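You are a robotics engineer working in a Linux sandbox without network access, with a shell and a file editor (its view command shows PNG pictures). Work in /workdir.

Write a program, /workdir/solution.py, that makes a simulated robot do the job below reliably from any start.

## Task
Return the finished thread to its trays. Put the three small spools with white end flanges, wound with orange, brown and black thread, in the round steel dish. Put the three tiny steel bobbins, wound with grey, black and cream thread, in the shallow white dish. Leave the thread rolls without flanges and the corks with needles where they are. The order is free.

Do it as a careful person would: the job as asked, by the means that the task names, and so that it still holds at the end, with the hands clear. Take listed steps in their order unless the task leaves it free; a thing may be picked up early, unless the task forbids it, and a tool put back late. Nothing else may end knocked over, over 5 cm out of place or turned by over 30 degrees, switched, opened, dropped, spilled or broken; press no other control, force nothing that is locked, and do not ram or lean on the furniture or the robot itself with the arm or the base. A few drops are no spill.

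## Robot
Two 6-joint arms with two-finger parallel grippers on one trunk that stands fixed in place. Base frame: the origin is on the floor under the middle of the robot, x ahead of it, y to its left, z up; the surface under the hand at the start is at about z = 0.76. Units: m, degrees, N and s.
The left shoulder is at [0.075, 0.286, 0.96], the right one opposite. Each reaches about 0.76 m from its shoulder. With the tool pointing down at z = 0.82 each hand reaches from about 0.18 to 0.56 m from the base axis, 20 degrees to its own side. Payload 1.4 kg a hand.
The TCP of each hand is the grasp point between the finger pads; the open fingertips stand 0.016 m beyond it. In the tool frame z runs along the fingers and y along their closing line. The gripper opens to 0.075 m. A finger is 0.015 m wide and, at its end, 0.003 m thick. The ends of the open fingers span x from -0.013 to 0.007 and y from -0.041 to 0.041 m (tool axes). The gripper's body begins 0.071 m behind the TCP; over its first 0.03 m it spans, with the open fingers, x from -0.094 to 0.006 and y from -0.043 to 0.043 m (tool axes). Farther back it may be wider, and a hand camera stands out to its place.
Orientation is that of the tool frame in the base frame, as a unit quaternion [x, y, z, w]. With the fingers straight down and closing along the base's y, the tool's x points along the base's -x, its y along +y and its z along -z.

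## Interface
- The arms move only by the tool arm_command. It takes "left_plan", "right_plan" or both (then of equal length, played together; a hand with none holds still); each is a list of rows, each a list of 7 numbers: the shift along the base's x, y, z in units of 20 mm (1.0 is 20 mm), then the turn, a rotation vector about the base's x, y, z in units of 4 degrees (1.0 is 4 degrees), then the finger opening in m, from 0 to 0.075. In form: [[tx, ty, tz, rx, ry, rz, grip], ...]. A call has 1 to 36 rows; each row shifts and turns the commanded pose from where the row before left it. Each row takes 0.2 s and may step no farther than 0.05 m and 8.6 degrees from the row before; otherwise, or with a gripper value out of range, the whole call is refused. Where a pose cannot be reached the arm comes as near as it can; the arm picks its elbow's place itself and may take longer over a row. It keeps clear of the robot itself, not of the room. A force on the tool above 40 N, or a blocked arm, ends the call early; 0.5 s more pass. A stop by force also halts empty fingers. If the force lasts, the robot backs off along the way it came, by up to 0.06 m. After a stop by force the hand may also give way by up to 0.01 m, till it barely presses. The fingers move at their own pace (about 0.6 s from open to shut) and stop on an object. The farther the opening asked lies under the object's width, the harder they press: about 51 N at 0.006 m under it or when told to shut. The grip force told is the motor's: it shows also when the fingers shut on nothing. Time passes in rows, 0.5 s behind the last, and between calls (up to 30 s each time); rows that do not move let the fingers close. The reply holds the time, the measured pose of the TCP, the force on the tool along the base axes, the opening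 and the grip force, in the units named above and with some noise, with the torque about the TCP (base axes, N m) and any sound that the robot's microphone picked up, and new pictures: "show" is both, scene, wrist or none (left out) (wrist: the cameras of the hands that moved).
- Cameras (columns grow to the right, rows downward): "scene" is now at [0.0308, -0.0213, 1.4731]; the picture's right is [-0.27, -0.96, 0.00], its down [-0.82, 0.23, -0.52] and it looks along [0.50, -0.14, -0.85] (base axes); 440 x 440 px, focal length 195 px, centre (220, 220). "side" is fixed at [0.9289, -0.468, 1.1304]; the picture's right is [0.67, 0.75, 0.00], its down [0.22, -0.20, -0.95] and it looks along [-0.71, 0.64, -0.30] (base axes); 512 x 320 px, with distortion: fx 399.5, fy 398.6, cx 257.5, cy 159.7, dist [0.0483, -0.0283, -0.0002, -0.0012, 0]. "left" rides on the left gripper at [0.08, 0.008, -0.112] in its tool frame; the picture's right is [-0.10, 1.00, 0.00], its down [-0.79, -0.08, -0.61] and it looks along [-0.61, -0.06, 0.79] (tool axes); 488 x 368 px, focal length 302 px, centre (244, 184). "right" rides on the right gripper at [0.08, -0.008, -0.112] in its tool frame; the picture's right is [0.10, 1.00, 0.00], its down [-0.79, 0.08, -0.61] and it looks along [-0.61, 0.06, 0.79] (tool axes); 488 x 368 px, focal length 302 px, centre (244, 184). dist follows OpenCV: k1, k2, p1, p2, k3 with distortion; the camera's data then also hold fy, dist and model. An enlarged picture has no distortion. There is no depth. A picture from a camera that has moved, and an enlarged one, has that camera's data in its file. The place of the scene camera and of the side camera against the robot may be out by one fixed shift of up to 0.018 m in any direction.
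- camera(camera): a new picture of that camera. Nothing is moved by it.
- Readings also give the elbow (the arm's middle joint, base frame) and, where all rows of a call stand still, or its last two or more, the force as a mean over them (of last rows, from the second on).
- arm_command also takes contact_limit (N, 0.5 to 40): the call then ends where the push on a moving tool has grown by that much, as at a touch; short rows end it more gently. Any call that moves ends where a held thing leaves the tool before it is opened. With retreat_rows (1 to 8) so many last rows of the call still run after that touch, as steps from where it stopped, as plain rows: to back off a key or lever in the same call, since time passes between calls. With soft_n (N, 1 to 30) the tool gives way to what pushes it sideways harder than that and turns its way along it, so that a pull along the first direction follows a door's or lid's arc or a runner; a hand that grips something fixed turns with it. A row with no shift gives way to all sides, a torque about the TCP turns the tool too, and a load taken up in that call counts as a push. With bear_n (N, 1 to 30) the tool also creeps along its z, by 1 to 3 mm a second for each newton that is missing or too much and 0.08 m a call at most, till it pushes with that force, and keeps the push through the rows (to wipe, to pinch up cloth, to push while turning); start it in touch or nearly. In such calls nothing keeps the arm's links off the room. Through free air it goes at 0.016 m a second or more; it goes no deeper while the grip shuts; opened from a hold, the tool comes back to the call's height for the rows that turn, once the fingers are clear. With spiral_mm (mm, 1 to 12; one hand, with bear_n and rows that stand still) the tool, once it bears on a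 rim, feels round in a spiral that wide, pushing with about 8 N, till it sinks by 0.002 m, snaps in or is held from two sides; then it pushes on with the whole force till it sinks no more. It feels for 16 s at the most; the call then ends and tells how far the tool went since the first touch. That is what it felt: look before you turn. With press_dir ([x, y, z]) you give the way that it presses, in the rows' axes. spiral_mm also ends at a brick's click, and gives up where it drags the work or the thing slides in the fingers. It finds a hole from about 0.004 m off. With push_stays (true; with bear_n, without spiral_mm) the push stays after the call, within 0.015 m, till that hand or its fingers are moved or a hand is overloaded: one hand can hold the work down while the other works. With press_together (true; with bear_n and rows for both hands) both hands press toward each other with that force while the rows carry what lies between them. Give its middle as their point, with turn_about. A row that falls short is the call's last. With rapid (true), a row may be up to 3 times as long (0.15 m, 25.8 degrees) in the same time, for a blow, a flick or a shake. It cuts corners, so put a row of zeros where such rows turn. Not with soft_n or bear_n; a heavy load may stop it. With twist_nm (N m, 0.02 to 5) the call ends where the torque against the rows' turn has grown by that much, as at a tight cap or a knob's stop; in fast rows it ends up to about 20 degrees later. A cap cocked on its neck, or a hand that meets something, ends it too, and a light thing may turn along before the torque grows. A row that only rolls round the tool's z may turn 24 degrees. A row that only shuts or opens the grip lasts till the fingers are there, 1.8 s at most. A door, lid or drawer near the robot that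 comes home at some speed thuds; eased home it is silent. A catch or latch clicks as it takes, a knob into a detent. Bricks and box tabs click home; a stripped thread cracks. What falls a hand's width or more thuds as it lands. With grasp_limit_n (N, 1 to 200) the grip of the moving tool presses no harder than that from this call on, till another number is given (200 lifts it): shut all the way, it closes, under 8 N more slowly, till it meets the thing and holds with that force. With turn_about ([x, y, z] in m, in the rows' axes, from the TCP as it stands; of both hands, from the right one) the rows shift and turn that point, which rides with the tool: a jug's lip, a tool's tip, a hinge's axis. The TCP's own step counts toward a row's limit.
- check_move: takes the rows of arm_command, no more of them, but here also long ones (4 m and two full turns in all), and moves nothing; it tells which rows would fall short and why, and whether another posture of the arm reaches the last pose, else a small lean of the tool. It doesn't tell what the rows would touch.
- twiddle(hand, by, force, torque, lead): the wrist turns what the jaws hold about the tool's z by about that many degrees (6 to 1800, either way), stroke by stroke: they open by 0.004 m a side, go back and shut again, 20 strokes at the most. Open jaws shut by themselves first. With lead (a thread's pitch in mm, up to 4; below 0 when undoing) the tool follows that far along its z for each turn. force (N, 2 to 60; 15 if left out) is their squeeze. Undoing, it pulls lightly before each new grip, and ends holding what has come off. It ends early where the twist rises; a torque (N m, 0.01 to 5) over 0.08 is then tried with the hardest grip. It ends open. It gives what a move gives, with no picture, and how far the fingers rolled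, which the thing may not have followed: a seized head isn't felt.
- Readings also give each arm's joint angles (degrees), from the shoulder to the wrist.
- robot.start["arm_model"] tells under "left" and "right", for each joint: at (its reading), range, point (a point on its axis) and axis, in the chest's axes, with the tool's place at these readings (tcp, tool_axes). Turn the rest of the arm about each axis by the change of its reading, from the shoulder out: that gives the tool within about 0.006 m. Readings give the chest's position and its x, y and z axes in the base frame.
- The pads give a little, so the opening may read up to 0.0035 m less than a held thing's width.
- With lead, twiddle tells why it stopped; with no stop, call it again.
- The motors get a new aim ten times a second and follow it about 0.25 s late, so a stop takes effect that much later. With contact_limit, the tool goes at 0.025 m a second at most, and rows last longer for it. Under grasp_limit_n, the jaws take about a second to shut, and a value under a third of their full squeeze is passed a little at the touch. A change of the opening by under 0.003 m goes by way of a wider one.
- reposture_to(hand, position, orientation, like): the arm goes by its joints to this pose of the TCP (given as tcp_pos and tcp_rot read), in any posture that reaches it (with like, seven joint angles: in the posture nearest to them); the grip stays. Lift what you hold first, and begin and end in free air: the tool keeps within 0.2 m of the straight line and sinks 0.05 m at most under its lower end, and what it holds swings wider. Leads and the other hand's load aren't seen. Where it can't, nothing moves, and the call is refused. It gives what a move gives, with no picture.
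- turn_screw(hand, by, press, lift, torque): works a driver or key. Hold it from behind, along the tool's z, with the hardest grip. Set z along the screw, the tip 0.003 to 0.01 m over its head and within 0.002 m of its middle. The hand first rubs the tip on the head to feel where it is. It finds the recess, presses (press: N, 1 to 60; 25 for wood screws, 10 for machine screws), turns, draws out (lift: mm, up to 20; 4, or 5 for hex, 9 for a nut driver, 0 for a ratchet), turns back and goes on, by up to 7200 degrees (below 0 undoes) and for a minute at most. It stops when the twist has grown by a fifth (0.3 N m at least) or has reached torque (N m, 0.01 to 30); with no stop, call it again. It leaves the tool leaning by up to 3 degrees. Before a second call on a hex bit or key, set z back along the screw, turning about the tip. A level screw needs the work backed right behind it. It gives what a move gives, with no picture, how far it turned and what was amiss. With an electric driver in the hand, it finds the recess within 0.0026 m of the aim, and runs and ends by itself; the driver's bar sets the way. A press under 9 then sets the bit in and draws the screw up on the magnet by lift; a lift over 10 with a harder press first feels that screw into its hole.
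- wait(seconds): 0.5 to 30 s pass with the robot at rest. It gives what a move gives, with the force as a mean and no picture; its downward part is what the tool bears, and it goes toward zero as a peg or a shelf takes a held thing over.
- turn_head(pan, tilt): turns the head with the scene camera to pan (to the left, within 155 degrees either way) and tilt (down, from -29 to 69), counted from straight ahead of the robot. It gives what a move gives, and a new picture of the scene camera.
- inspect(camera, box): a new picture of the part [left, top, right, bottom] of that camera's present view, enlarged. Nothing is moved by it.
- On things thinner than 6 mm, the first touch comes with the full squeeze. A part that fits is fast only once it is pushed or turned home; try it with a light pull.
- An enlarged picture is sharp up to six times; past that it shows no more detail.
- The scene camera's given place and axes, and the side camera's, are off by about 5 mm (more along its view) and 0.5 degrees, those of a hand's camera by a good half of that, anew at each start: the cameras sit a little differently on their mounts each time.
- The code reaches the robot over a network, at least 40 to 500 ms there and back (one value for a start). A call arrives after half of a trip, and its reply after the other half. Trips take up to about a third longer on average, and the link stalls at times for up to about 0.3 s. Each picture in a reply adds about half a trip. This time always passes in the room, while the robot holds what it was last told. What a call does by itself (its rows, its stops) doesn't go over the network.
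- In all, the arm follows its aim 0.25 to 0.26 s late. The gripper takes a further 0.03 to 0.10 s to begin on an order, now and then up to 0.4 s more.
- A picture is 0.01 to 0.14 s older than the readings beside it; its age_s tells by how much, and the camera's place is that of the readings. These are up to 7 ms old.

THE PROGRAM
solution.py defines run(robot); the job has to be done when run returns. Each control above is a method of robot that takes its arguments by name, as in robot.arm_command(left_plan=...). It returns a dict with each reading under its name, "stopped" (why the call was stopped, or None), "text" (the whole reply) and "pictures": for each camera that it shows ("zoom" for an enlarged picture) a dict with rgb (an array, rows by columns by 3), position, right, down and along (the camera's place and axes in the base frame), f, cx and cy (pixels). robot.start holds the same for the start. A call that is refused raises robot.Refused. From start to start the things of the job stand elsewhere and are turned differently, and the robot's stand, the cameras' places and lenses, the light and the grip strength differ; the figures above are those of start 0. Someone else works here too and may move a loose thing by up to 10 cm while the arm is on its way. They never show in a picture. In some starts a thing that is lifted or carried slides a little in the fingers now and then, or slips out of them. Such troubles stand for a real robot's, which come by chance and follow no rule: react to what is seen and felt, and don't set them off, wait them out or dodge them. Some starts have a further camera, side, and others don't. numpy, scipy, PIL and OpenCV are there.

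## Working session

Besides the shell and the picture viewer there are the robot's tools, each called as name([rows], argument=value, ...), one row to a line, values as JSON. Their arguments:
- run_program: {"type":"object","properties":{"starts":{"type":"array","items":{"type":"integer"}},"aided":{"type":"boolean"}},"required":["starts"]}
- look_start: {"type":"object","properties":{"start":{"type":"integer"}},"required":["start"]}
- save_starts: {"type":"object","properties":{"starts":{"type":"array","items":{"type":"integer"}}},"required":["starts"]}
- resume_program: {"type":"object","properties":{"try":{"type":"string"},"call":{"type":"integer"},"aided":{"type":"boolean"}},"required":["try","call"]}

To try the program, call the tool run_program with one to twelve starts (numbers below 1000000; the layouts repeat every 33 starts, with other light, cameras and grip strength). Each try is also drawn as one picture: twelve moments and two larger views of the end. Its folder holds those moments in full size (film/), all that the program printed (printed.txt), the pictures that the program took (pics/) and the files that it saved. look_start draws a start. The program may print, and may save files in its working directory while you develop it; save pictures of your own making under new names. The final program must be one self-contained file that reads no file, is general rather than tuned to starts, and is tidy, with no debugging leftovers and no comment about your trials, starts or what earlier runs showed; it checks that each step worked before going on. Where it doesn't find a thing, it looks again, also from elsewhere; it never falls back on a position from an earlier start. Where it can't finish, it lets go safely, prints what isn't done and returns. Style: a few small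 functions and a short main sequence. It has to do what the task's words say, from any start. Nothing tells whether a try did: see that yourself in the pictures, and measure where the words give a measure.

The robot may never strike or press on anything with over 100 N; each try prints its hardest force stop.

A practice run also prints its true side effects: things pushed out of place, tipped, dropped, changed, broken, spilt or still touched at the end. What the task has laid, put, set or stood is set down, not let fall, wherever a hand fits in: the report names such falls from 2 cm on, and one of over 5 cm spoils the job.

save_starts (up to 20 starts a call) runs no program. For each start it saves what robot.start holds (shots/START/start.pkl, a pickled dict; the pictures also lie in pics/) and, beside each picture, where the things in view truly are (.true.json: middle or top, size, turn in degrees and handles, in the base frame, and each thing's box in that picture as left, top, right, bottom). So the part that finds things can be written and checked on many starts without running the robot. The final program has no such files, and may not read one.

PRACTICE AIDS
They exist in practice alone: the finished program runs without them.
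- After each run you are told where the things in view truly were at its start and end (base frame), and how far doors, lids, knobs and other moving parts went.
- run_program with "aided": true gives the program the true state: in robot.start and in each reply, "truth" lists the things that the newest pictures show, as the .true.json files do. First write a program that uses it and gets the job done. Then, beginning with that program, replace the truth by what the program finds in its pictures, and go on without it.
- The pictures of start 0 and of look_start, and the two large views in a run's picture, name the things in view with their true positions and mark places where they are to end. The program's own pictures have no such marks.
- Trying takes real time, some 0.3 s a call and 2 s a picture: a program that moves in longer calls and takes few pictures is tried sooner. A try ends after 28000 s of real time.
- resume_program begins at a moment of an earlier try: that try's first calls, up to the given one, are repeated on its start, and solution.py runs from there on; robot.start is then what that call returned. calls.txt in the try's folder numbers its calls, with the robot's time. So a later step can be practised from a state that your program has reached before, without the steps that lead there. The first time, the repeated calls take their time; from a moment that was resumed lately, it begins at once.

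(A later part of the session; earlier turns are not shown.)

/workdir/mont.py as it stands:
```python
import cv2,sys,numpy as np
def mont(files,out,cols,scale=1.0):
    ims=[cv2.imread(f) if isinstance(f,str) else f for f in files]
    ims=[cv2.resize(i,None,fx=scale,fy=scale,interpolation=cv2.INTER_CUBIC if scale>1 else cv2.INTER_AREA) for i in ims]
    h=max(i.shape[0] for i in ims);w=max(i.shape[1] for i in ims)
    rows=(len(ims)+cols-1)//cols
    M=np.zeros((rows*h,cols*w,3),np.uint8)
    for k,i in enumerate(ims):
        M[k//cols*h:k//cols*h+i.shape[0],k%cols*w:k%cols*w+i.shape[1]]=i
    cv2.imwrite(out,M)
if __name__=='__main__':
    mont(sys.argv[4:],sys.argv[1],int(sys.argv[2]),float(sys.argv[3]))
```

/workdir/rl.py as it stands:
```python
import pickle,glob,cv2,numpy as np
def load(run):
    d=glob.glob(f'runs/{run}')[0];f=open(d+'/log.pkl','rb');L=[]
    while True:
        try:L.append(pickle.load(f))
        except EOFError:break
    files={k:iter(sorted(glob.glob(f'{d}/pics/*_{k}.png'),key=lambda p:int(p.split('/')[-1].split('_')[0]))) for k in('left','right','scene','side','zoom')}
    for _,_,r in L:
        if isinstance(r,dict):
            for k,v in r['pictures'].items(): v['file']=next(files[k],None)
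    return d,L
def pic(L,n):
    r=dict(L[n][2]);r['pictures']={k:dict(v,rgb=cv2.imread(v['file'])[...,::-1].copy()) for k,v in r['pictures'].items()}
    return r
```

run_program(starts=[362572,671005,863368,453055,968570,210369,703007,149337,167556,50354])

```text
start 362572: the program ran to its end; ended at 665 s after 264 calls; force stops 0; side effects: none; picture: runs/045_start362572/film.png
truly, at the start (base frame, m): thread spool middle [0.332, 0.047, 0.777], turned -96.0 degrees; bobbin dish middle [0.405, 0.18, 0.781], turned -90.0 degrees; thread spool middle [0.476, 0.052, 0.777], turned -94.0 degrees; thread spool middle [0.411, 0.047, 0.777], turned -96.0 degrees; bobbin middle [0.477, -0.056, 0.77], turned -86.0 degrees; button dish middle [0.54, 0.16, 0.772], turned -90.0 degrees; bobbin middle [0.441, -0.054, 0.77], turned -75.0 degrees; bobbin middle [0.393, -0.028, 0.766], turned -71.0 degrees; sewing needle middle [0.296, -0.061, 0.787], turned 56.0 degrees; sewing needle middle [0.292, -0.052, 0.785], turned 57.0 degrees; sewing needle middle [0.294, -0.066, 0.781], turned 56.0 degrees; sewing needle middle [0.295, -0.058, 0.78], turned 56.0 degrees; sewing needle middle [0.289, -0.071, 0.779], turned 57.0 degrees; printed needle cork middle [0.245, -0.061, 0.775], turned 64.0 degrees; sewing needle middle [0.294, -0.048, 0.777], turned 57.0 degrees; sewing needle middle [0.29, -0.062, 0.774], turned 57.0 degrees
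truly, at the end (base frame, m): thread spool middle [0.376, 0.163, 0.791], turned 42.0 degrees; bobbin dish middle [0.405, 0.18, 0.781], turned -90.0 degrees; thread spool middle [0.402, 0.22, 0.791], turned 82.0 degrees; thread spool middle [0.432, 0.162, 0.791], turned 107.0 degrees; bobbin middle [0.544, 0.176, 0.778], turned -115.0 degrees; button dish middle [0.54, 0.16, 0.772], turned -90.0 degrees; bobbin middle [0.519, 0.156, 0.778], turned 30.0 degrees; bobbin middle [0.535, 0.142, 0.774], turned -144.0 degrees; zip tape middle [0.319, -0.294, 0.761], turned to 0.0 degrees (shut 0.0, open 100.0); zip tape middle [0.379, -0.301, 0.762], turned to -0.0 degrees (shut 0.0, open 100.0); zip pull middle [0.273, -0.291, 0.765], turned to -0.0 degrees (shut 0.0, open 165.0); zip tape middle [0.259, -0.291, 0.762], turned to 0.0 degrees (shut 0.0, open 100.0); bag lining middle [0.334, 0.466, 0.775], its own corners [[0.227, 0.585, 0.774], [0.232, 0.353, 0.774], [0.425, 0.352, 0.776], [0.42, 0.585, 0.776]], 100% lying open; fine metal zip middle [0.367, -0.261, 0.764], turned -90.0 degrees; zip tape middle [0.304, -0.261, 0.763], turned to -0.0 degrees (shut 0.0, open 100.0); stiff leather panel middle [0.26, -0.465, 0.761], turned -87.0 degrees
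truly, parts that move: zip tape turns from 0 (shut) to 100 (open) degrees: 0 at the start, 0 to 0 on the way, 0 at the end; zip tape turns from 0 (shut) to 100 (open) degrees: -0 at the start, -0 to -0 on the way, -0 at the end; zip pull turns from 0 (shut) to 165 (open) degrees: -0 at the start, -0 to -0 on the way, -0 at the end; zip slider slides from 0 (shut) to 312 (open) mm: -0 at the start, -0 to -0 on the way, -0 at the end; zip tape turns from 0 (shut) to 100 (open) degrees: 0 at the start, 0 to 0 on the way, 0 at the end; zip tape turns from 0 (shut) to 100 (open) degrees: -0 at the start, -0 to -0 on the way, -0 at the end; zip tape turns from 0 (shut) to 100 (open) degrees: 0 at the start, 0 to 0.8 on the way, 0.8 at the end; zip tape turns from 0 (shut) to 100 (open) degrees: 0.8 at the start, 0.8 to 0.8 on the way, 0.8 at the end
Done: all spools and bobbins are in their dishes

start 671005: the program ran to its end; ended at 659 s after 292 calls; force stops 0; side effects: none; picture: runs/045_start671005/film.png
truly, at the start (base frame, m): thread spool middle [0.382, -0.003, 0.777], turned -96.0 degrees; bobbin dish middle [0.455, 0.13, 0.781], turned -90.0 degrees; thread spool middle [0.526, 0.002, 0.777], turned -94.0 degrees; thread spool middle [0.461, -0.003, 0.777], turned -96.0 degrees; bobbin middle [0.527, -0.106, 0.77], turned -86.0 degrees; button dish middle [0.59, 0.11, 0.772], turned -90.0 degrees; bobbin middle [0.491, -0.104, 0.77], turned -75.0 degrees; bobbin middle [0.446, -0.107, 0.766], turned 154.0 degrees; sewing needle middle [0.346, -0.111, 0.787], turned 56.0 degrees; sewing needle middle [0.342, -0.102, 0.785], turned 57.0 degrees; sewing needle middle [0.344, -0.116, 0.781], turned 56.0 degrees; sewing needle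 middle [0.345, -0.108, 0.78], turned 56.0 degrees; sewing needle middle [0.339, -0.121, 0.779], turned 57.0 degrees; printed needle cork middle [0.295, -0.111, 0.775], turned 64.0 degrees; sewing needle middle [0.344, -0.098, 0.777], turned 57.0 degrees; sewing needle middle [0.34, -0.112, 0.774], turned 57.0 degrees
truly, at the end (base frame, m): thread spool middle [0.428, 0.105, 0.791], turned -133.0 degrees; bobbin dish middle [0.455, 0.13, 0.781], turned -90.0 degrees; thread spool middle [0.477, 0.122, 0.791], turned -175.0 degrees; thread spool middle [0.433, 0.163, 0.791], turned 104.0 degrees; bobbin middle [0.593, 0.089, 0.774], turned 117.0 degrees; button dish middle [0.59, 0.111, 0.772], turned -91.0 degrees; bobbin middle [0.564, 0.108, 0.778], turned -146.0 degrees; bobbin middle [0.594, 0.132, 0.774], turned -171.0 degrees; zip pull middle [0.323, -0.341, 0.765], turned to -0.0 degrees (shut 0.0, open 165.0); zip slider middle [0.312, -0.341, 0.762], slid to -0.0 (shut 0.0, open 0.312); zip tape middle [0.309, -0.341, 0.762], turned to 0.0 degrees (shut 0.0, open 100.0); zip tape middle [0.369, -0.344, 0.761], turned to 0.0 degrees (shut 0.0, open 100.0); zip tape middle [0.354, -0.311, 0.763], turned to -0.0 degrees (shut 0.0, open 100.0); bag lining middle [0.384, 0.416, 0.775], its own corners [[0.277, 0.535, 0.774], [0.282, 0.303, 0.774], [0.475, 0.302, 0.776], [0.47, 0.535, 0.776]], 100% lying open; zip tape middle [0.286, -0.309, 0.764], turned to 0.0 degrees (shut 0.0, open 100.0); zip tape middle [0.351, -0.289, 0.762], turned to 0.0 degrees (shut 0.0, open 100.0)
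truly, parts that move: zip pull turns from 0 (shut) to 165 (open) degrees: -0 at the start, -0 to -0 on the way, -0 at the end; zip slider slides from 0 (shut) to 312 (open) mm: -0 at the start, -0 to -0 on the way, -0 at the end; zip tape turns from 0 (shut) to 100 (open) degrees: 0 at the start, 0 to 0 on the way, 0 at the end; zip tape turns from 0 (shut) to 100 (open) degrees: 0 at the start, 0 to 0 on the way, 0 at the end; zip tape turns from 0 (shut) to 100 (open) degrees: -0 at the start, -0 to -0 on the way, -0 at the end; zip tape turns from 0 (shut) to 100 (open) degrees: 0 at the start, 0 to 0 on the way, 0 at the end; zip tape turns from 0 (shut) to 100 (open) degrees: 0 at the start, 0 to 1.8 on the way, 1.8 at the end; zip tape turns from 0 (shut) to 100 (open) degrees: 0 at the start, 0 to 0 on the way, 0 at the end
Done: all spools and bobbins are in their dishes

start 863368: the program ran to its end; ended at 640 s after 269 calls; force stops 0; side effects: none; picture: runs/045_start863368/film.png
truly, at the start (base frame, m): thread spool middle [0.382, -0.003, 0.777], turned -96.0 degrees; bobbin dish middle [0.455, 0.13, 0.781], turned -90.0 degrees; thread spool middle [0.526, 0.002, 0.777], turned -94.0 degrees; thread spool middle [0.461, -0.003, 0.777], turned -96.0 degrees; bobbin middle [0.527, -0.106, 0.77], turned -86.0 degrees; button dish middle [0.59, 0.11, 0.772], turned -90.0 degrees; bobbin middle [0.491, -0.104, 0.77], turned -75.0 degrees; bobbin middle [0.423, -0.087, 0.766], turned -14.0 degrees; sewing needle middle [0.346, -0.111, 0.787], turned 56.0 degrees; sewing needle middle [0.341, -0.102, 0.785], turned 57.0 degrees; sewing needle middle [0.344, -0.116, 0.781], turned 56.0 degrees; sewing needle middle [0.339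, -0.121, 0.779], turned 57.0 degrees; printed needle cork middle [0.295, -0.111, 0.775], turned 64.0 degrees; sewing needle middle [0.345, -0.108, 0.78], turned 56.0 degrees; sewing needle middle [0.339, -0.112, 0.774], turned 57.0 degrees; sewing needle middle [0.344, -0.098, 0.777], turned 57.0 degrees
truly, at the end (base frame, m): thread spool middle [0.434, 0.108, 0.791], turned 50.0 degrees; bobbin dish middle [0.455, 0.13, 0.781], turned -90.0 degrees; thread spool middle [0.49, 0.12, 0.791], turned 72.0 degrees; thread spool middle [0.439, 0.158, 0.791], turned -78.0 degrees; bobbin middle [0.613, 0.116, 0.778], turned 109.0 degrees; button dish middle [0.588, 0.106, 0.772], turned -111.0 degrees; bobbin middle [0.583, 0.12, 0.779], turned 142.0 degrees; bobbin middle [0.568, 0.094, 0.774], turned -55.0 degrees; zip pull middle [0.323, -0.341, 0.765], turned to -0.0 degrees (shut 0.0, open 165.0); zip slider middle [0.312, -0.341, 0.762], slid to -0.0 (shut 0.0, open 0.312); zip tape middle [0.309, -0.342, 0.762], turned to 0.0 degrees (shut 0.0, open 100.0); bag lining middle [0.384, 0.416, 0.775], its own corners [[0.277, 0.535, 0.774], [0.282, 0.303, 0.774], [0.475, 0.302, 0.776], [0.47, 0.535, 0.776]], 100% lying open; zip tape middle [0.369, -0.344, 0.761], turned to 0.0 degrees (shut 0.0, open 100.0); zip tape middle [0.354, -0.311, 0.763], turned to -0.0 degrees (shut 0.0, open 100.0); felt-covered pressing board middle [0.38, 0.42, 0.767], turned -90.0 degrees; zip tape middle [0.286, -0.309, 0.764], turned to 0.0 degrees (shut 0.0, open 100.0)
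truly, parts that move: zip pull turns from 0 (shut) to 165 (open) degrees: -0 at the start, -0 to -0 on the way, -0 at the end; zip slider slides from 0 (shut) to 312 (open) mm: -0 at the start, -0 to -0 on the way, -0 at the end; zip tape turns from 0 (shut) to 100 (open) degrees: 0 at the start, 0 to 0 on the way, 0 at the end; zip tape turns from 0 (shut) to 100 (open) degrees: 0 at the start, 0 to 0 on the way, 0 at the end; zip tape turns from 0 (shut) to 100 (open) degrees: -0 at the start, -0 to -0 on the way, -0 at the end; zip tape turns from 0 (shut) to 100 (open) degrees: 0 at the start, 0 to 0 on the way, 0 at the end; zip tape turns from 0 (shut) to 100 (open) degrees: 0 at the start, 0 to 0 on the way, 0 at the end; zip tape turns from 0 (shut) to 100 (open) degrees: -0 at the start, -0 to -0 on the way, -0 at the end
Done: all spools and bobbins are in their dishes

start 453055: the program ran to its end; ended at 782 s after 364 calls; force stops 0; side effects: none; picture: runs/045_start453055/film.png
truly, at the start (base frame, m): thread spool middle [0.382, -0.003, 0.777], turned -96.0 degrees; bobbin dish middle [0.455, 0.13, 0.781], turned -90.0 degrees; thread spool middle [0.526, 0.002, 0.777], turned -94.0 degrees; thread spool middle [0.461, -0.003, 0.777], turned -96.0 degrees; bobbin middle [0.527, -0.106, 0.77], turned -86.0 degrees; button dish middle [0.59, 0.11, 0.772], turned -90.0 degrees; bobbin middle [0.491, -0.104, 0.77], turned -75.0 degrees; bobbin middle [0.413, -0.099, 0.766], turned -136.0 degrees; linen thread roll middle [0.304, -0.005, 0.779], turned -92.0 degrees; printed needle cork middle [0.295, -0.111, 0.775], turned 64.0 degrees; linen thread roll middle [0.302, -0.062, 0.777], turned -102.0 degrees; sewing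 needle middle [0.341, -0.102, 0.785], turned 57.0 degrees; sewing needle middle [0.346, -0.111, 0.787], turned 56.0 degrees; sewing needle middle [0.344, -0.116, 0.781], turned 56.0 degrees; sewing needle middle [0.339, -0.121, 0.779], turned 57.0 degrees; sewing needle middle [0.345, -0.108, 0.78], turned 56.0 degrees
truly, at the end (base frame, m): thread spool middle [0.446, 0.17, 0.791], turned -84.0 degrees; bobbin dish middle [0.455, 0.13, 0.781], turned -90.0 degrees; thread spool middle [0.497, 0.117, 0.802], turned -178.0 degrees; thread spool middle [0.427, 0.121, 0.791], turned -1.0 degrees; bobbin middle [0.614, 0.103, 0.778], turned -1.0 degrees; button dish middle [0.59, 0.109, 0.772], turned -91.0 degrees; bobbin middle [0.574, 0.108, 0.779], turned 114.0 degrees; bobbin middle [0.595, 0.091, 0.779], turned 27.0 degrees; zip pull middle [0.323, -0.341, 0.765], turned to -0.0 degrees (shut 0.0, open 165.0); zip slider middle [0.312, -0.341, 0.762], slid to -0.0 (shut 0.0, open 0.312); zip tape middle [0.309, -0.342, 0.762], turned to 0.0 degrees (shut 0.0, open 100.0); zip tape middle [0.369, -0.344, 0.761], turned to 0.0 degrees (shut 0.0, open 100.0); zip tape middle [0.354, -0.311, 0.763], turned to -0.0 degrees (shut 0.0, open 100.0); zip tape middle [0.286, -0.309, 0.764], turned to 0.0 degrees (shut 0.0, open 100.0); zip tape middle [0.351, -0.289, 0.762], turned to 0.0 degrees (shut 0.0, open 100.0); zip tape middle [0.29, -0.285, 0.763], turned to -0.0 degrees (shut 0.0, open 100.0)
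truly, parts that move: zip pull turns from 0 (shut) to 165 (open) degrees: -0 at the start, -0 to -0 on the way, -0 at the end; zip slider slides from 0 (shut) to 312 (open) mm: -0 at the start, -0 to -0 on the way, -0 at the end; zip tape turns from 0 (shut) to 100 (open) degrees: 0 at the start, 0 to 0 on the way, 0 at the end; zip tape turns from 0 (shut) to 100 (open) degrees: 0 at the start, 0 to 0 on the way, 0 at the end; zip tape turns from 0 (shut) to 100 (open) degrees: -0 at the start, -0 to -0 on the way, -0 at the end; zip tape turns from 0 (shut) to 100 (open) degrees: 0 at the start, 0 to 0 on the way, 0 at the end; zip tape turns from 0 (shut) to 100 (open) degrees: 0 at the start, 0 to 0 on the way, 0 at the end; zip tape turns from 0 (shut) to 100 (open) degrees: -0 at the start, -0 to -0 on the way, -0 at the end
Looking again: the fingers are empty
Not seen to be done: 2 of 3 bobbins in the white dish, 0 outside it

start 968570: the program ran to its end; ended at 612 s after 258 calls; force stops 0; side effects: none; picture: runs/045_start968570/film.png
truly, at the start (base frame, m): thread spool middle [0.332, 0.047, 0.777], turned -96.0 degrees; bobbin dish middle [0.405, 0.18, 0.781], turned -90.0 degrees; thread spool middle [0.476, 0.052, 0.777], turned -94.0 degrees; thread spool middle [0.411, 0.047, 0.777], turned -96.0 degrees; bobbin middle [0.477, -0.056, 0.77], turned -86.0 degrees; button dish middle [0.54, 0.16, 0.772], turned -90.0 degrees; bobbin middle [0.441, -0.054, 0.77], turned -75.0 degrees; bobbin middle [0.409, -0.006, 0.766], turned 3.0 degrees; sewing needle middle [0.296, -0.061, 0.787], turned 56.0 degrees; sewing needle middle [0.292, -0.052, 0.785], turned 57.0 degrees; sewing needle middle [0.294, -0.066,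 0.781], turned 56.0 degrees; sewing needle middle [0.289, -0.071, 0.779], turned 57.0 degrees; sewing needle middle [0.295, -0.058, 0.78], turned 56.0 degrees; printed needle cork middle [0.245, -0.061, 0.775], turned 64.0 degrees; sewing needle middle [0.294, -0.048, 0.777], turned 57.0 degrees; sewing needle middle [0.29, -0.062, 0.774], turned 57.0 degrees
truly, at the end (base frame, m): thread spool middle [0.369, 0.17, 0.791], turned 24.0 degrees; bobbin dish middle [0.405, 0.18, 0.781], turned -90.0 degrees; thread spool middle [0.427, 0.155, 0.791], turned -145.0 degrees; thread spool middle [0.406, 0.213, 0.791], turned -50.0 degrees; bobbin middle [0.557, 0.168, 0.778], turned -109.0 degrees; button dish middle [0.54, 0.16, 0.772], turned -90.0 degrees; bobbin middle [0.522, 0.161, 0.778], turned -123.0 degrees; bobbin middle [0.539, 0.145, 0.774], turned -108.0 degrees; zip tape middle [0.319, -0.294, 0.761], turned to 0.0 degrees (shut 0.0, open 100.0); zip tape middle [0.379, -0.301, 0.762], turned to -0.0 degrees (shut 0.0, open 100.0); bag lining middle [0.334, 0.466, 0.775], its own corners [[0.227, 0.585, 0.774], [0.232, 0.353, 0.774], [0.425, 0.352, 0.776], [0.42, 0.585, 0.776]], 100% lying open; zip pull middle [0.273, -0.291, 0.765], turned to -0.0 degrees (shut 0.0, open 165.0); felt-covered pressing board middle [0.33, 0.47, 0.767], turned -90.0 degrees; zip tape middle [0.259, -0.291, 0.762], turned to 0.0 degrees (shut 0.0, open 100.0); zip tape middle [0.304, -0.261, 0.763], turned to -0.0 degrees (shut 0.0, open 100.0); fine metal zip middle [0.367, -0.261, 0.764], turned -90.0 degrees
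truly, parts that move: zip tape turns from 0 (shut) to 100 (open) degrees: 0 at the start, 0 to 0 on the way, 0 at the end; zip tape turns from 0 (shut) to 100 (open) degrees: -0 at the start, -0 to -0 on the way, -0 at the end; zip pull turns from 0 (shut) to 165 (open) degrees: -0 at the start, -0 to -0 on the way, -0 at the end; zip slider slides from 0 (shut) to 312 (open) mm: -0 at the start, -0 to -0 on the way, -0 at the end; zip tape turns from 0 (shut) to 100 (open) degrees: 0 at the start, 0 to 0 on the way, 0 at the end; zip tape turns from 0 (shut) to 100 (open) degrees: -0 at the start, -0 to -0 on the way, -0 at the end; zip tape turns from 0 (shut) to 100 (open) degrees: -0.2 at the start, -0.2 to -0.2 on the way, -0.2 at the end; zip tape turns from 0 (shut) to 100 (open) degrees: 0.8 at the start, 0.8 to 0.8 on the way, 0.8 at the end
Done: all spools and bobbins are in their dishes

start 210369: the program ran to its end; ended at 662 s after 270 calls; force stops 0; side effects: none; picture: runs/045_start210369/film.png
truly, at the start (base frame, m): thread spool middle [0.382, -0.003, 0.777], turned -96.0 degrees; bobbin dish middle [0.455, 0.13, 0.781], turned -90.0 degrees; thread spool middle [0.526, 0.002, 0.777], turned -94.0 degrees; thread spool middle [0.461, -0.003, 0.777], turned -96.0 degrees; bobbin middle [0.527, -0.106, 0.77], turned -86.0 degrees; button dish middle [0.59, 0.11, 0.772], turned -90.0 degrees; bobbin middle [0.491, -0.104, 0.77], turned -75.0 degrees; bobbin middle [0.451, -0.062, 0.766], turned -109.0 degrees; printed needle cork middle [0.295, -0.111, 0.775], turned 64.0 degrees; sewing needle middle [0.346, -0.111, 0.787], turned 56.0 degrees; sewing needle middle [0.341, -0.102, 0.785], turned 57.0 degrees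; linen thread roll middle [0.302, -0.062, 0.777], turned -102.0 degrees; sewing needle middle [0.344, -0.116, 0.781], turned 56.0 degrees; zip pull middle [0.255, -0.14, 0.765], turned to -0.0 degrees (shut 0.0, open 165.0); sewing needle middle [0.339, -0.121, 0.779], turned 57.0 degrees; sewing needle middle [0.345, -0.108, 0.78], turned 56.0 degrees
truly, at the end (base frame, m): thread spool middle [0.412, 0.141, 0.791], turned 166.0 degrees; bobbin dish middle [0.455, 0.13, 0.781], turned -90.0 degrees; thread spool middle [0.481, 0.139, 0.791], turned -83.0 degrees; thread spool middle [0.444, 0.094, 0.791], turned -71.0 degrees; bobbin middle [0.611, 0.123, 0.779], turned 86.0 degrees; button dish middle [0.59, 0.11, 0.772], turned -90.0 degrees; bobbin middle [0.572, 0.099, 0.779], turned -62.0 degrees; bobbin middle [0.601, 0.093, 0.774], turned -113.0 degrees; zip pull middle [0.323, -0.341, 0.765], turned to -0.0 degrees (shut 0.0, open 165.0); zip slider middle [0.312, -0.341, 0.762], slid to -0.0 (shut 0.0, open 0.312); zip tape middle [0.309, -0.342, 0.762], turned to 0.0 degrees (shut 0.0, open 100.0); bag lining middle [0.384, 0.416, 0.775], its own corners [[0.277, 0.535, 0.774], [0.282, 0.303, 0.774], [0.475, 0.302, 0.776], [0.47, 0.535, 0.776]], 100% lying open; zip tape middle [0.369, -0.344, 0.761], turned to 0.0 degrees (shut 0.0, open 100.0); zip tape middle [0.286, -0.309, 0.764], turned to 0.0 degrees (shut 0.0, open 100.0); zip tape middle [0.354, -0.311, 0.763], turned to -0.0 degrees (shut 0.0, open 100.0); felt-covered pressing board middle [0.38, 0.42, 0.767], turned -90.0 degrees
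truly, parts that move: zip pull turns from 0 (shut) to 165 (open) degrees: -0 at the start, -0 to -0 on the way, -0 at the end; zip slider slides from 0 (shut) to 312 (open) mm: -0 at the start, -0 to -0 on the way, -0 at the end; zip tape turns from 0 (shut) to 100 (open) degrees: 0 at the start, 0 to 0 on the way, 0 at the end; zip tape turns from 0 (shut) to 100 (open) degrees: 0 at the start, 0 to 0 on the way, 0 at the end; zip tape turns from 0 (shut) to 100 (open) degrees: -0 at the start, -0 to -0 on the way, -0 at the end; zip tape turns from 0 (shut) to 100 (open) degrees: 0 at the start, 0 to 0 on the way, 0 at the end; zip tape turns from 0 (shut) to 100 (open) degrees: 0 at the start, 0 to 0 on the way, 0 at the end; zip tape turns from 0 (shut) to 100 (open) degrees: -0 at the start, -0 to -0 on the way, -0 at the end
Done: all spools and bobbins are in their dishes

start 703007: the program ran to its end; ended at 647 s after 269 calls; force stops 0; side effects: none; picture: runs/045_start703007/film.png
truly, at the start (base frame, m): thread spool middle [0.282, -0.053, 0.777], turned -96.0 degrees; bobbin dish middle [0.355, 0.08, 0.781], turned -90.0 degrees; thread spool middle [0.426, -0.048, 0.777], turned -94.0 degrees; thread spool middle [0.361, -0.053, 0.777], turned -96.0 degrees; bobbin middle [0.427, -0.156, 0.77], turned -86.0 degrees; button dish middle [0.49, 0.06, 0.772], turned -90.0 degrees; bobbin middle [0.391, -0.154, 0.77], turned -75.0 degrees; bobbin middle [0.307, -0.155, 0.766], turned 146.0 degrees; linen thread roll middle [0.204, -0.055, 0.779], turned -92.0 degrees; sewing needle middle [0.308, -0.098, 0.785], turned 43.0 degrees; sewing needle middle [0.246, -0.161, 0.787], turned 56.0 degrees; sewing needle middle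 [0.307, -0.104, 0.785], turned 43.0 degrees; sewing needle middle [0.309, -0.094, 0.777], turned 43.0 degrees; sewing needle middle [0.244, -0.166, 0.781], turned 56.0 degrees; thread end middle [0.264, -0.093, 0.771]; zip tape middle [0.295, -0.227, 0.762], turned to 0.6 degrees (shut 0.0, open 100.0)
truly, at the end (base frame, m): thread spool middle [0.372, 0.049, 0.791], turned 124.0 degrees; bobbin dish middle [0.355, 0.08, 0.781], turned -90.0 degrees; thread spool middle [0.357, 0.113, 0.791], turned -88.0 degrees; thread spool middle [0.321, 0.077, 0.791], turned 51.0 degrees; bobbin middle [0.483, 0.064, 0.778], turned -73.0 degrees; button dish middle [0.49, 0.06, 0.772], turned -90.0 degrees; bobbin middle [0.485, 0.042, 0.779], turned 111.0 degrees; bobbin middle [0.511, 0.054, 0.774], turned -79.0 degrees; bag lining middle [0.284, 0.366, 0.775], its own corners [[0.177, 0.485, 0.774], [0.182, 0.253, 0.774], [0.375, 0.252, 0.776], [0.37, 0.485, 0.776]], 100% lying open; fine metal zip middle [0.317, -0.361, 0.764], turned -90.0 degrees; zip tape middle [0.312, -0.343, 0.762], turned to -0.0 degrees (shut 0.0, open 100.0); felt-covered pressing board middle [0.28, 0.37, 0.767], turned -90.0 degrees; zip tape middle [0.329, -0.402, 0.762], turned to -0.0 degrees (shut 0.0, open 100.0); zip tape middle [0.296, -0.328, 0.761], turned to -0.0 degrees (shut 0.0, open 100.0); zip pull middle [0.378, -0.369, 0.768], turned to -0.0 degrees (shut 0.0, open 165.0); zip tape middle [0.269, -0.394, 0.761], turned to 0.0 degrees (shut 0.0, open 100.0)
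truly, parts that move: zip tape turns from 0 (shut) to 100 (open) degrees: 0.6 at the start, -0.5 to 0.6 on the way, 0 at the end; zip tape turns from 0 (shut) to 100 (open) degrees: 0.6 at the start, 0.6 to 0.6 on the way, 0.6 at the end; zip tape turns from 0 (shut) to 100 (open) degrees: -0 at the start, -0 to -0 on the way, -0 at the end; zip pull turns from 0 (shut) to 165 (open) degrees: -0 at the start, -0 to -0 on the way, -0 at the end; zip tape turns from 0 (shut) to 100 (open) degrees: -0 at the start, -0 to -0 on the way, -0 at the end; zip tape turns from 0 (shut) to 100 (open) degrees: -0 at the start, -0 to -0 on the way, -0 at the end; zip tape turns from 0 (shut) to 100 (open) degrees: -0.1 at the start, -0.1 to -0.1 on the way, -0.1 at the end; zip tape turns from 0 (shut) to 100 (open) degrees: 0 at the start, 0 to 0 on the way, 0 at the end
Done: all spools and bobbins are in their dishes

start 149337: the program ran to its end; ended at 646 s after 265 calls; force stops 0; side effects: none; picture: runs/045_start149337/film.png
truly, at the start (base frame, m): thread spool middle [0.382, -0.053, 0.777], turned -96.0 degrees; bobbin dish middle [0.455, 0.08, 0.781], turned -90.0 degrees; thread spool middle [0.526, -0.048, 0.777], turned -94.0 degrees; thread spool middle [0.461, -0.053, 0.777], turned -96.0 degrees; bobbin middle [0.527, -0.156, 0.77], turned -86.0 degrees; button dish middle [0.59, 0.06, 0.772], turned -90.0 degrees; bobbin middle [0.491, -0.154, 0.77], turned -75.0 degrees; bobbin middle [0.404, -0.155, 0.766], turned 98.0 degrees; sewing needle middle [0.346, -0.161, 0.787], turned 56.0 degrees; sewing needle middle [0.341, -0.152, 0.785], turned 57.0 degrees; printed needle cork middle [0.295, -0.161, 0.775], turned 64.0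 degrees; sewing needle middle [0.344, -0.166, 0.781], turned 56.0 degrees; sewing needle middle [0.339, -0.171, 0.779], turned 57.0 degrees; sewing needle middle [0.345, -0.158, 0.78], turned 56.0 degrees; sewing needle middle [0.344, -0.148, 0.777], turned 57.0 degrees; sewing needle middle [0.339, -0.162, 0.774], turned 57.0 degrees
truly, at the end (base frame, m): thread spool middle [0.427, 0.056, 0.791], turned -135.0 degrees; bobbin dish middle [0.455, 0.08, 0.781], turned -90.0 degrees; thread spool middle [0.438, 0.109, 0.791], turned -165.0 degrees; thread spool middle [0.487, 0.077, 0.791], turned -144.0 degrees; bobbin middle [0.583, 0.076, 0.774], turned -154.0 degrees; button dish middle [0.59, 0.06, 0.772], turned -90.0 degrees; bobbin middle [0.568, 0.052, 0.774], turned -140.0 degrees; bobbin middle [0.608, 0.047, 0.774], turned 26.0 degrees; bag lining middle [0.384, 0.366, 0.775], its own corners [[0.277, 0.485, 0.774], [0.282, 0.253, 0.774], [0.475, 0.252, 0.776], [0.47, 0.485, 0.776]], 100% lying open; felt-covered pressing board middle [0.38, 0.37, 0.767], turned -90.0 degrees; zip pull middle [0.323, -0.391, 0.765], turned to -0.0 degrees (shut 0.0, open 165.0); zip tape middle [0.354, -0.361, 0.763], turned to -0.0 degrees (shut 0.0, open 100.0); zip tape middle [0.351, -0.339, 0.762], turned to 0.0 degrees (shut 0.0, open 100.0); zip slider middle [0.312, -0.391, 0.762], slid to -0.0 (shut 0.0, open 0.312); zip tape middle [0.309, -0.392, 0.762], turned to 0.0 degrees (shut 0.0, open 100.0); zip tape middle [0.286, -0.359, 0.764], turned to 0.0 degrees (shut 0.0, open 100.0)
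truly, parts that move: zip pull turns from 0 (shut) to 165 (open) degrees: -0 at the start, -0 to -0 on the way, -0 at the end; zip tape turns from 0 (shut) to 100 (open) degrees: -0 at the start, -0 to -0 on the way, -0 at the end; zip slider slides from 0 (shut) to 312 (open) mm: -0 at the start, -0 to -0 on the way, -0 at the end; zip tape turns from 0 (shut) to 100 (open) degrees: 0 at the start, 0 to 0 on the way, 0 at the end; zip tape turns from 0 (shut) to 100 (open) degrees: 0 at the start, 0 to 0 on the way, 0 at the end; zip tape turns from 0 (shut) to 100 (open) degrees: 0 at the start, 0 to 0 on the way, 0 at the end; zip tape turns from 0 (shut) to 100 (open) degrees: -0 at the start, -0 to -0 on the way, -0 at the end; zip tape turns from 0 (shut) to 100 (open) degrees: 0.1 at the start, 0.1 to 0.1 on the way, 0.1 at the end
Done: all spools and bobbins are in their dishes

start 167556: the program ran to its end; ended at 672 s after 267 calls; force stops 0; side effects: none; picture: runs/045_start167556/film.png
truly, at the start (base frame, m): thread spool middle [0.382, -0.053, 0.777], turned -96.0 degrees; bobbin dish middle [0.455, 0.08, 0.781], turned -90.0 degrees; thread spool middle [0.526, -0.048, 0.777], turned -94.0 degrees; thread spool middle [0.461, -0.053, 0.777], turned -96.0 degrees; bobbin middle [0.527, -0.156, 0.77], turned -86.0 degrees; button dish middle [0.59, 0.06, 0.772], turned -90.0 degrees; bobbin middle [0.491, -0.154, 0.77], turned -75.0 degrees; bobbin middle [0.415, -0.14, 0.766], turned -13.0 degrees; sewing needle middle [0.346, -0.161, 0.787], turned 56.0 degrees; sewing needle middle [0.341, -0.152, 0.785], turned 57.0 degrees; sewing needle middle [0.344, -0.166, 0.781], turned 56.0 degrees; printed needle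 cork middle [0.295, -0.161, 0.775], turned 64.0 degrees; sewing needle middle [0.339, -0.171, 0.779], turned 57.0 degrees; sewing needle middle [0.345, -0.158, 0.78], turned 56.0 degrees; linen thread roll middle [0.302, -0.112, 0.777], turned -102.0 degrees; sewing needle middle [0.344, -0.148, 0.777], turned 57.0 degrees
truly, at the end (base frame, m): thread spool middle [0.423, 0.052, 0.791], turned -138.0 degrees; bobbin dish middle [0.455, 0.08, 0.781], turned -90.0 degrees; thread spool middle [0.442, 0.115, 0.791], turned -97.0 degrees; thread spool middle [0.482, 0.059, 0.791], turned -70.0 degrees; bobbin middle [0.575, 0.069, 0.774], turned -162.0 degrees; button dish middle [0.59, 0.06, 0.772], turned -90.0 degrees; bobbin middle [0.585, 0.047, 0.778], turned 105.0 degrees; bobbin middle [0.606, 0.043, 0.774], turned -16.0 degrees; bag lining middle [0.384, 0.366, 0.775], its own corners [[0.277, 0.485, 0.774], [0.282, 0.253, 0.774], [0.475, 0.252, 0.776], [0.47, 0.485, 0.776]], 100% lying open; felt-covered pressing board middle [0.38, 0.37, 0.767], turned -90.0 degrees; zip tape middle [0.354, -0.361, 0.763], turned to -0.0 degrees (shut 0.0, open 100.0); zip pull middle [0.323, -0.391, 0.765], turned to -0.0 degrees (shut 0.0, open 165.0); zip tape middle [0.351, -0.339, 0.762], turned to 0.0 degrees (shut 0.0, open 100.0); zip tape middle [0.34, -0.323, 0.761], turned to 0.1 degrees (shut 0.0, open 100.0); zip slider middle [0.312, -0.391, 0.762], slid to -0.0 (shut 0.0, open 0.312); zip tape middle [0.286, -0.359, 0.764], turned to 0.0 degrees (shut 0.0, open 100.0)
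truly, parts that move: zip pull turns from 0 (shut) to 165 (open) degrees: -0 at the start, -0 to -0 on the way, -0 at the end; zip tape turns from 0 (shut) to 100 (open) degrees: -0 at the start, -0 to -0 on the way, -0 at the end; zip slider slides from 0 (shut) to 312 (open) mm: -0 at the start, -0 to -0 on the way, -0 at the end; zip tape turns from 0 (shut) to 100 (open) degrees: 0 at the start, 0 to 0 on the way, 0 at the end; zip tape turns from 0 (shut) to 100 (open) degrees: 0 at the start, 0 to 0 on the way, 0 at the end; zip tape turns from 0 (shut) to 100 (open) degrees: 0 at the start, 0 to 0 on the way, 0 at the end; zip tape turns from 0 (shut) to 100 (open) degrees: -0 at the start, -0 to -0 on the way, -0 at the end; zip tape turns from 0 (shut) to 100 (open) degrees: 0.1 at the start, 0.1 to 0.1 on the way, 0.1 at the end
Done: all spools and bobbins are in their dishes

start 50354: the program ran to its end; ended at 617 s after 268 calls; force stops 0; side effects: none; picture: runs/045_start50354/film.png
truly, at the start (base frame, m): thread spool middle [0.282, 0.047, 0.777], turned -96.0 degrees; bobbin dish middle [0.355, 0.18, 0.781], turned -90.0 degrees; thread spool middle [0.426, 0.052, 0.777], turned -94.0 degrees; thread spool middle [0.361, 0.047, 0.777], turned -96.0 degrees; bobbin middle [0.427, -0.056, 0.77], turned -86.0 degrees; button dish middle [0.49, 0.16, 0.772], turned -90.0 degrees; bobbin middle [0.391, -0.054, 0.77], turned -75.0 degrees; bobbin middle [0.319, -0.045, 0.766], turned 178.0 degrees; sewing needle middle [0.246, -0.061, 0.787], turned 56.0 degrees; sewing needle middle [0.242, -0.052, 0.785], turned 57.0 degrees; sewing needle middle [0.244, -0.066, 0.781], turned 56.0 degrees; sewing needle middle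 [0.245, -0.058, 0.78], turned 56.0 degrees; sewing needle middle [0.239, -0.071, 0.779], turned 57.0 degrees; sewing needle middle [0.244, -0.048, 0.777], turned 57.0 degrees; sewing needle middle [0.239, -0.062, 0.774], turned 57.0 degrees; sewing needle middle [0.243, -0.053, 0.772], turned 57.0 degrees
truly, at the end (base frame, m): thread spool middle [0.354, 0.215, 0.791], turned -90.0 degrees; bobbin dish middle [0.355, 0.18, 0.781], turned -90.0 degrees; thread spool middle [0.388, 0.167, 0.791], turned -28.0 degrees; thread spool middle [0.34, 0.147, 0.791], turned 167.0 degrees; bobbin middle [0.488, 0.143, 0.778], turned 70.0 degrees; button dish middle [0.49, 0.16, 0.772], turned -90.0 degrees; bobbin middle [0.477, 0.176, 0.778], turned -85.0 degrees; bobbin middle [0.501, 0.174, 0.774], turned -52.0 degrees; zip tape middle [0.329, -0.302, 0.762], turned to -0.0 degrees (shut 0.0, open 100.0); two-way coil zip middle [0.387, -0.31, 0.764], turned -90.0 degrees; zip tape middle [0.269, -0.294, 0.761], turned to 0.0 degrees (shut 0.0, open 100.0); fine metal zip middle [0.317, -0.261, 0.764], turned -90.0 degrees; zip pull middle [0.378, -0.269, 0.768], turned to -0.0 degrees (shut 0.0, open 165.0); zip tape middle [0.378, -0.271, 0.765], turned to -0.1 degrees (shut 0.0, open 100.0); stiff leather panel middle [0.37, -0.465, 0.761], turned -92.0 degrees; bag lining middle [0.284, 0.466, 0.775], its own corners [[0.177, 0.585, 0.774], [0.182, 0.353, 0.774], [0.375, 0.352, 0.776], [0.37, 0.585, 0.776]], 100% lying open
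truly, parts that move: zip tape turns from 0 (shut) to 100 (open) degrees: -0 at the start, -0 to -0 on the way, -0 at the end; zip tape turns from 0 (shut) to 100 (open) degrees: 0 at the start, 0 to 0 on the way, 0 at the end; zip pull turns from 0 (shut) to 165 (open) degrees: -0 at the start, -0 to -0 on the way, -0 at the end; zip tape turns from 0 (shut) to 100 (open) degrees: -0.1 at the start, -0.1 to -0.1 on the way, -0.1 at the end; zip tape turns from 0 (shut) to 100 (open) degrees: -0 at the start, -0.5 to -0 on the way, -0.5 at the end; zip slider slides from 0 (shut) to 176 (open) mm: 0 at the start, 0 to 0 on the way, 0 at the end; zip tape turns from 0 (shut) to 100 (open) degrees: 0.8 at the start, 0.8 to 0.8 on the way, 0.8 at the end; zip tape turns from 0 (shut) to 100 (open) degrees: -0.2 at the start, -0.2 to -0.2 on the way, -0.2 at the end
Done: all spools and bobbins are in their dishes
```

View /workdir/runs/045_start453055/film.png

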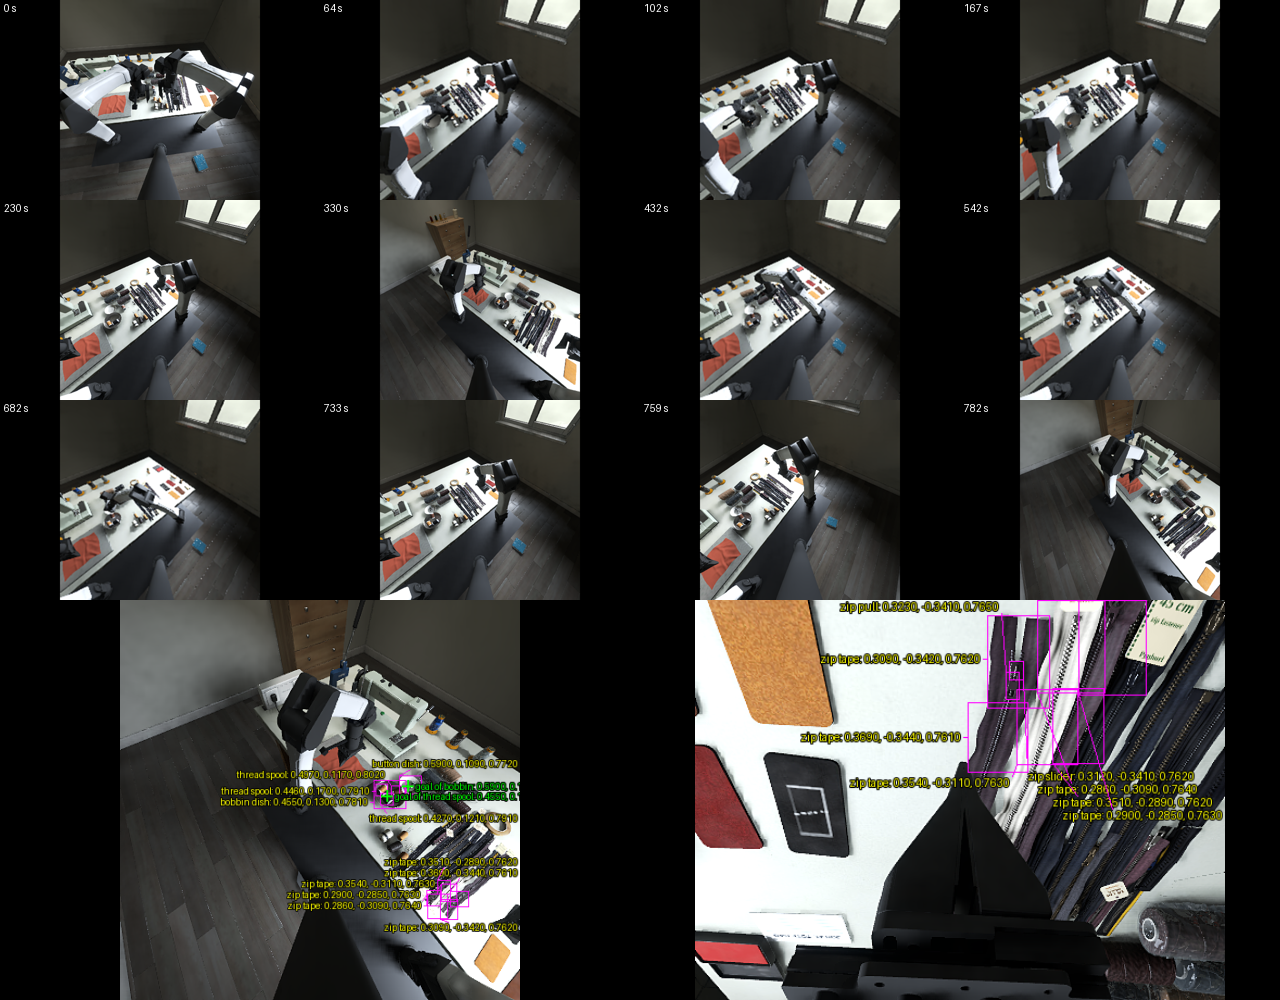

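```bash
cd /workdir; ls runs/045_start453055 runs/045_start453055/film; ls runs/045_start453055/pics | grep -v json | grep -vE "zoom|scene" | tr '\n' ' '; echo; grep -v inspect runs/045_start453055/calls.txt | cut -c1-110 | head -150
```

```text
runs/045_start453055:
calls.txt
film
film.png
pics
printed.txt
solution.py

runs/045_start453055/film:
00_0s.png
01_64s.png
02_102s.png
03_167s.png
04_230s.png
05_330s.png
06_432s.png
07_542s.png
08_682s.png
09_733s.png
10_759s.png
11_782s.png
000_left.png 000_right.png 000_side.png 025_left.png 028_left.png 031_left.png 043_left.png 045_left.png 076_left.png 079_left.png 083_left.png 095_left.png 098_left.png 127_left.png 129_left.png 133_left.png 144_left.png 146_left.png 175_left.png 177_left.png 180_left.png 209_right.png 211_right.png 214_right.png 226_right.png 228_right.png 258_right.png 260_right.png 262_right.png 271_right.png 273_right.png 302_right.png 305_right.png 308_right.png 317_right.png 319_right.png 
1 5.0 s arm_command
2 9.7 s arm_command
3 11.3 s turn_head
12 14.7 s turn_head
21 45.2 s arm_command
22 47.8 s arm_command
23 48.6 s arm_command
24 55.9 s arm_command
25 56.7 s arm_command
26 63.8 s arm_command
27 64.5 s arm_command
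28 71.6 s arm_command
29 74.5 s arm_command
30 76.9 s arm_command
31 79.1 s arm_command
32 83.7 s arm_command
33 87.7 s arm_command
34 90.1 s arm_command
35 90.9 s arm_command
36 94.5 s arm_command
37 95.4 s arm_command
38 98.7 s arm_command
39 101.8 s arm_command
40 103.2 s arm_command
41 107.0 s arm_command
42 111.8 s arm_command
43 117.6 s arm_command
44 119.7 s turn_head
53 123.2 s turn_head
62 149.2 s arm_command
63 151.8 s arm_command
64 152.6 s arm_command
65 158.2 s arm_command
66 159.0 s arm_command
67 164.2 s arm_command
68 166.6 s arm_command
69 167.4 s arm_command
70 172.4 s arm_command
71 174.8 s arm_command
72 177.6 s arm_command
73 180.5 s arm_command
74 182.9 s arm_command
75 185.3 s arm_command
76 189.9 s arm_command
77 195.4 s arm_command
78 197.8 s arm_command
79 198.6 s arm_command
80 202.1 s arm_command
81 202.9 s arm_command
82 206.3 s arm_command
83 209.3 s arm_command
84 210.8 s arm_command
85 214.6 s arm_command
86 218.2 s arm_command
87 224.6 s arm_command
88 226.7 s turn_head
97 230.2 s turn_head
106 256.8 s arm_command
107 259.4 s arm_command
108 260.2 s arm_command
109 265.7 s arm_command
110 266.5 s arm_command
111 272.0 s arm_command
112 274.4 s arm_command
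113 275.2 s arm_command
114 281.1 s arm_command
115 283.9 s arm_command
116 286.8 s arm_command
117 289.2 s arm_command
118 292.2 s arm_command
119 297.1 s arm_command
120 300.3 s arm_command
121 302.8 s arm_command
122 303.6 s arm_command
123 307.2 s arm_command
124 308.0 s arm_command
125 311.5 s arm_command
126 314.5 s arm_command
127 315.9 s arm_command
128 319.7 s arm_command
129 323.3 s arm_command
130 328.2 s arm_command
131 330.2 s turn_head
140 333.6 s turn_head
149 358.8 s arm_command
150 361.4 s arm_command
151 362.3 s arm_command
152 367.1 s arm_command
153 367.9 s arm_command
154 373.1 s arm_command
155 375.6 s arm_command
156 376.4 s arm_command
157 381.9 s arm_command
158 384.3 s arm_command
159 387.1 s arm_command
160 390.4 s arm_command
161 393.4 s arm_command
162 399.6 s arm_command
163 401.9 s turn_head
172 405.2 s turn_head
181 431.8 s arm_command
182 434.5 s arm_command
183 435.3 s arm_command
184 440.3 s arm_command
185 441.1 s arm_command
186 446.5 s arm_command
187 448.9 s arm_command
188 449.7 s arm_command
189 454.6 s arm_command
190 457.0 s arm_command
191 459.6 s arm_command
192 462.3 s arm_command
193 464.7 s arm_command
194 467.1 s arm_command
195 471.7 s arm_command
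196 476.2 s arm_command
197 478.6 s arm_command
198 479.4 s arm_command
199 483.1 s arm_command
200 483.9 s arm_command
201 487.7 s arm_command
202 490.5 s arm_command
203 493.1 s arm_command
204 494.4 s arm_command
205 498.2 s arm_command
206 500.4 s arm_command
207 507.4 s arm_command
208 509.5 s turn_head
217 512.9 s turn_head
226 539.3 s arm_command
227 541.9 s arm_command
228 542.7 s arm_command
229 547.4 s arm_command
230 548.3 s arm_command
231 552.8 s arm_command
232 553.6 s arm_command
233 558.0 s arm_command
234 560.6 s arm_command
235 563.0 s arm_command
236 565.4 s arm_command
237 570.3 s arm_command
238 577.7 s arm_command
239 580.2 s arm_command
240 581.0 s arm_command
241 584.5 s arm_command
242 585.3 s arm_command
243 588.8 s arm_command
244 591.6 s arm_command
245 593.0 s arm_command
246 596.9 s arm_command
```

```bash
cd /workdir && cat > t92.py <<'E'
import sys,glob,cv2,numpy as np
from kp import mont
run=sys.argv[1]; a,b=int(sys.argv[2]),int(sys.argv[3])
ims=[]
for f in sorted(glob.glob(f'runs/{run}/pics/*_left.png')+glob.glob(f'runs/{run}/pics/*_right.png')):
    n=int(f.split('/')[-1][:3])
    if a<=n<=b:
        im=cv2.imread(f);im=np.uint8(255*(im/255)**.7);cv2.putText(im,f.split('/')[-1],(4,360),0,.55,(0,255,255),1);ims.append(im)
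mont(ims,'v/a.png',3,1.1)
E
python3 t92.py 045_start453055 127 215
```

```text
(no output)
```

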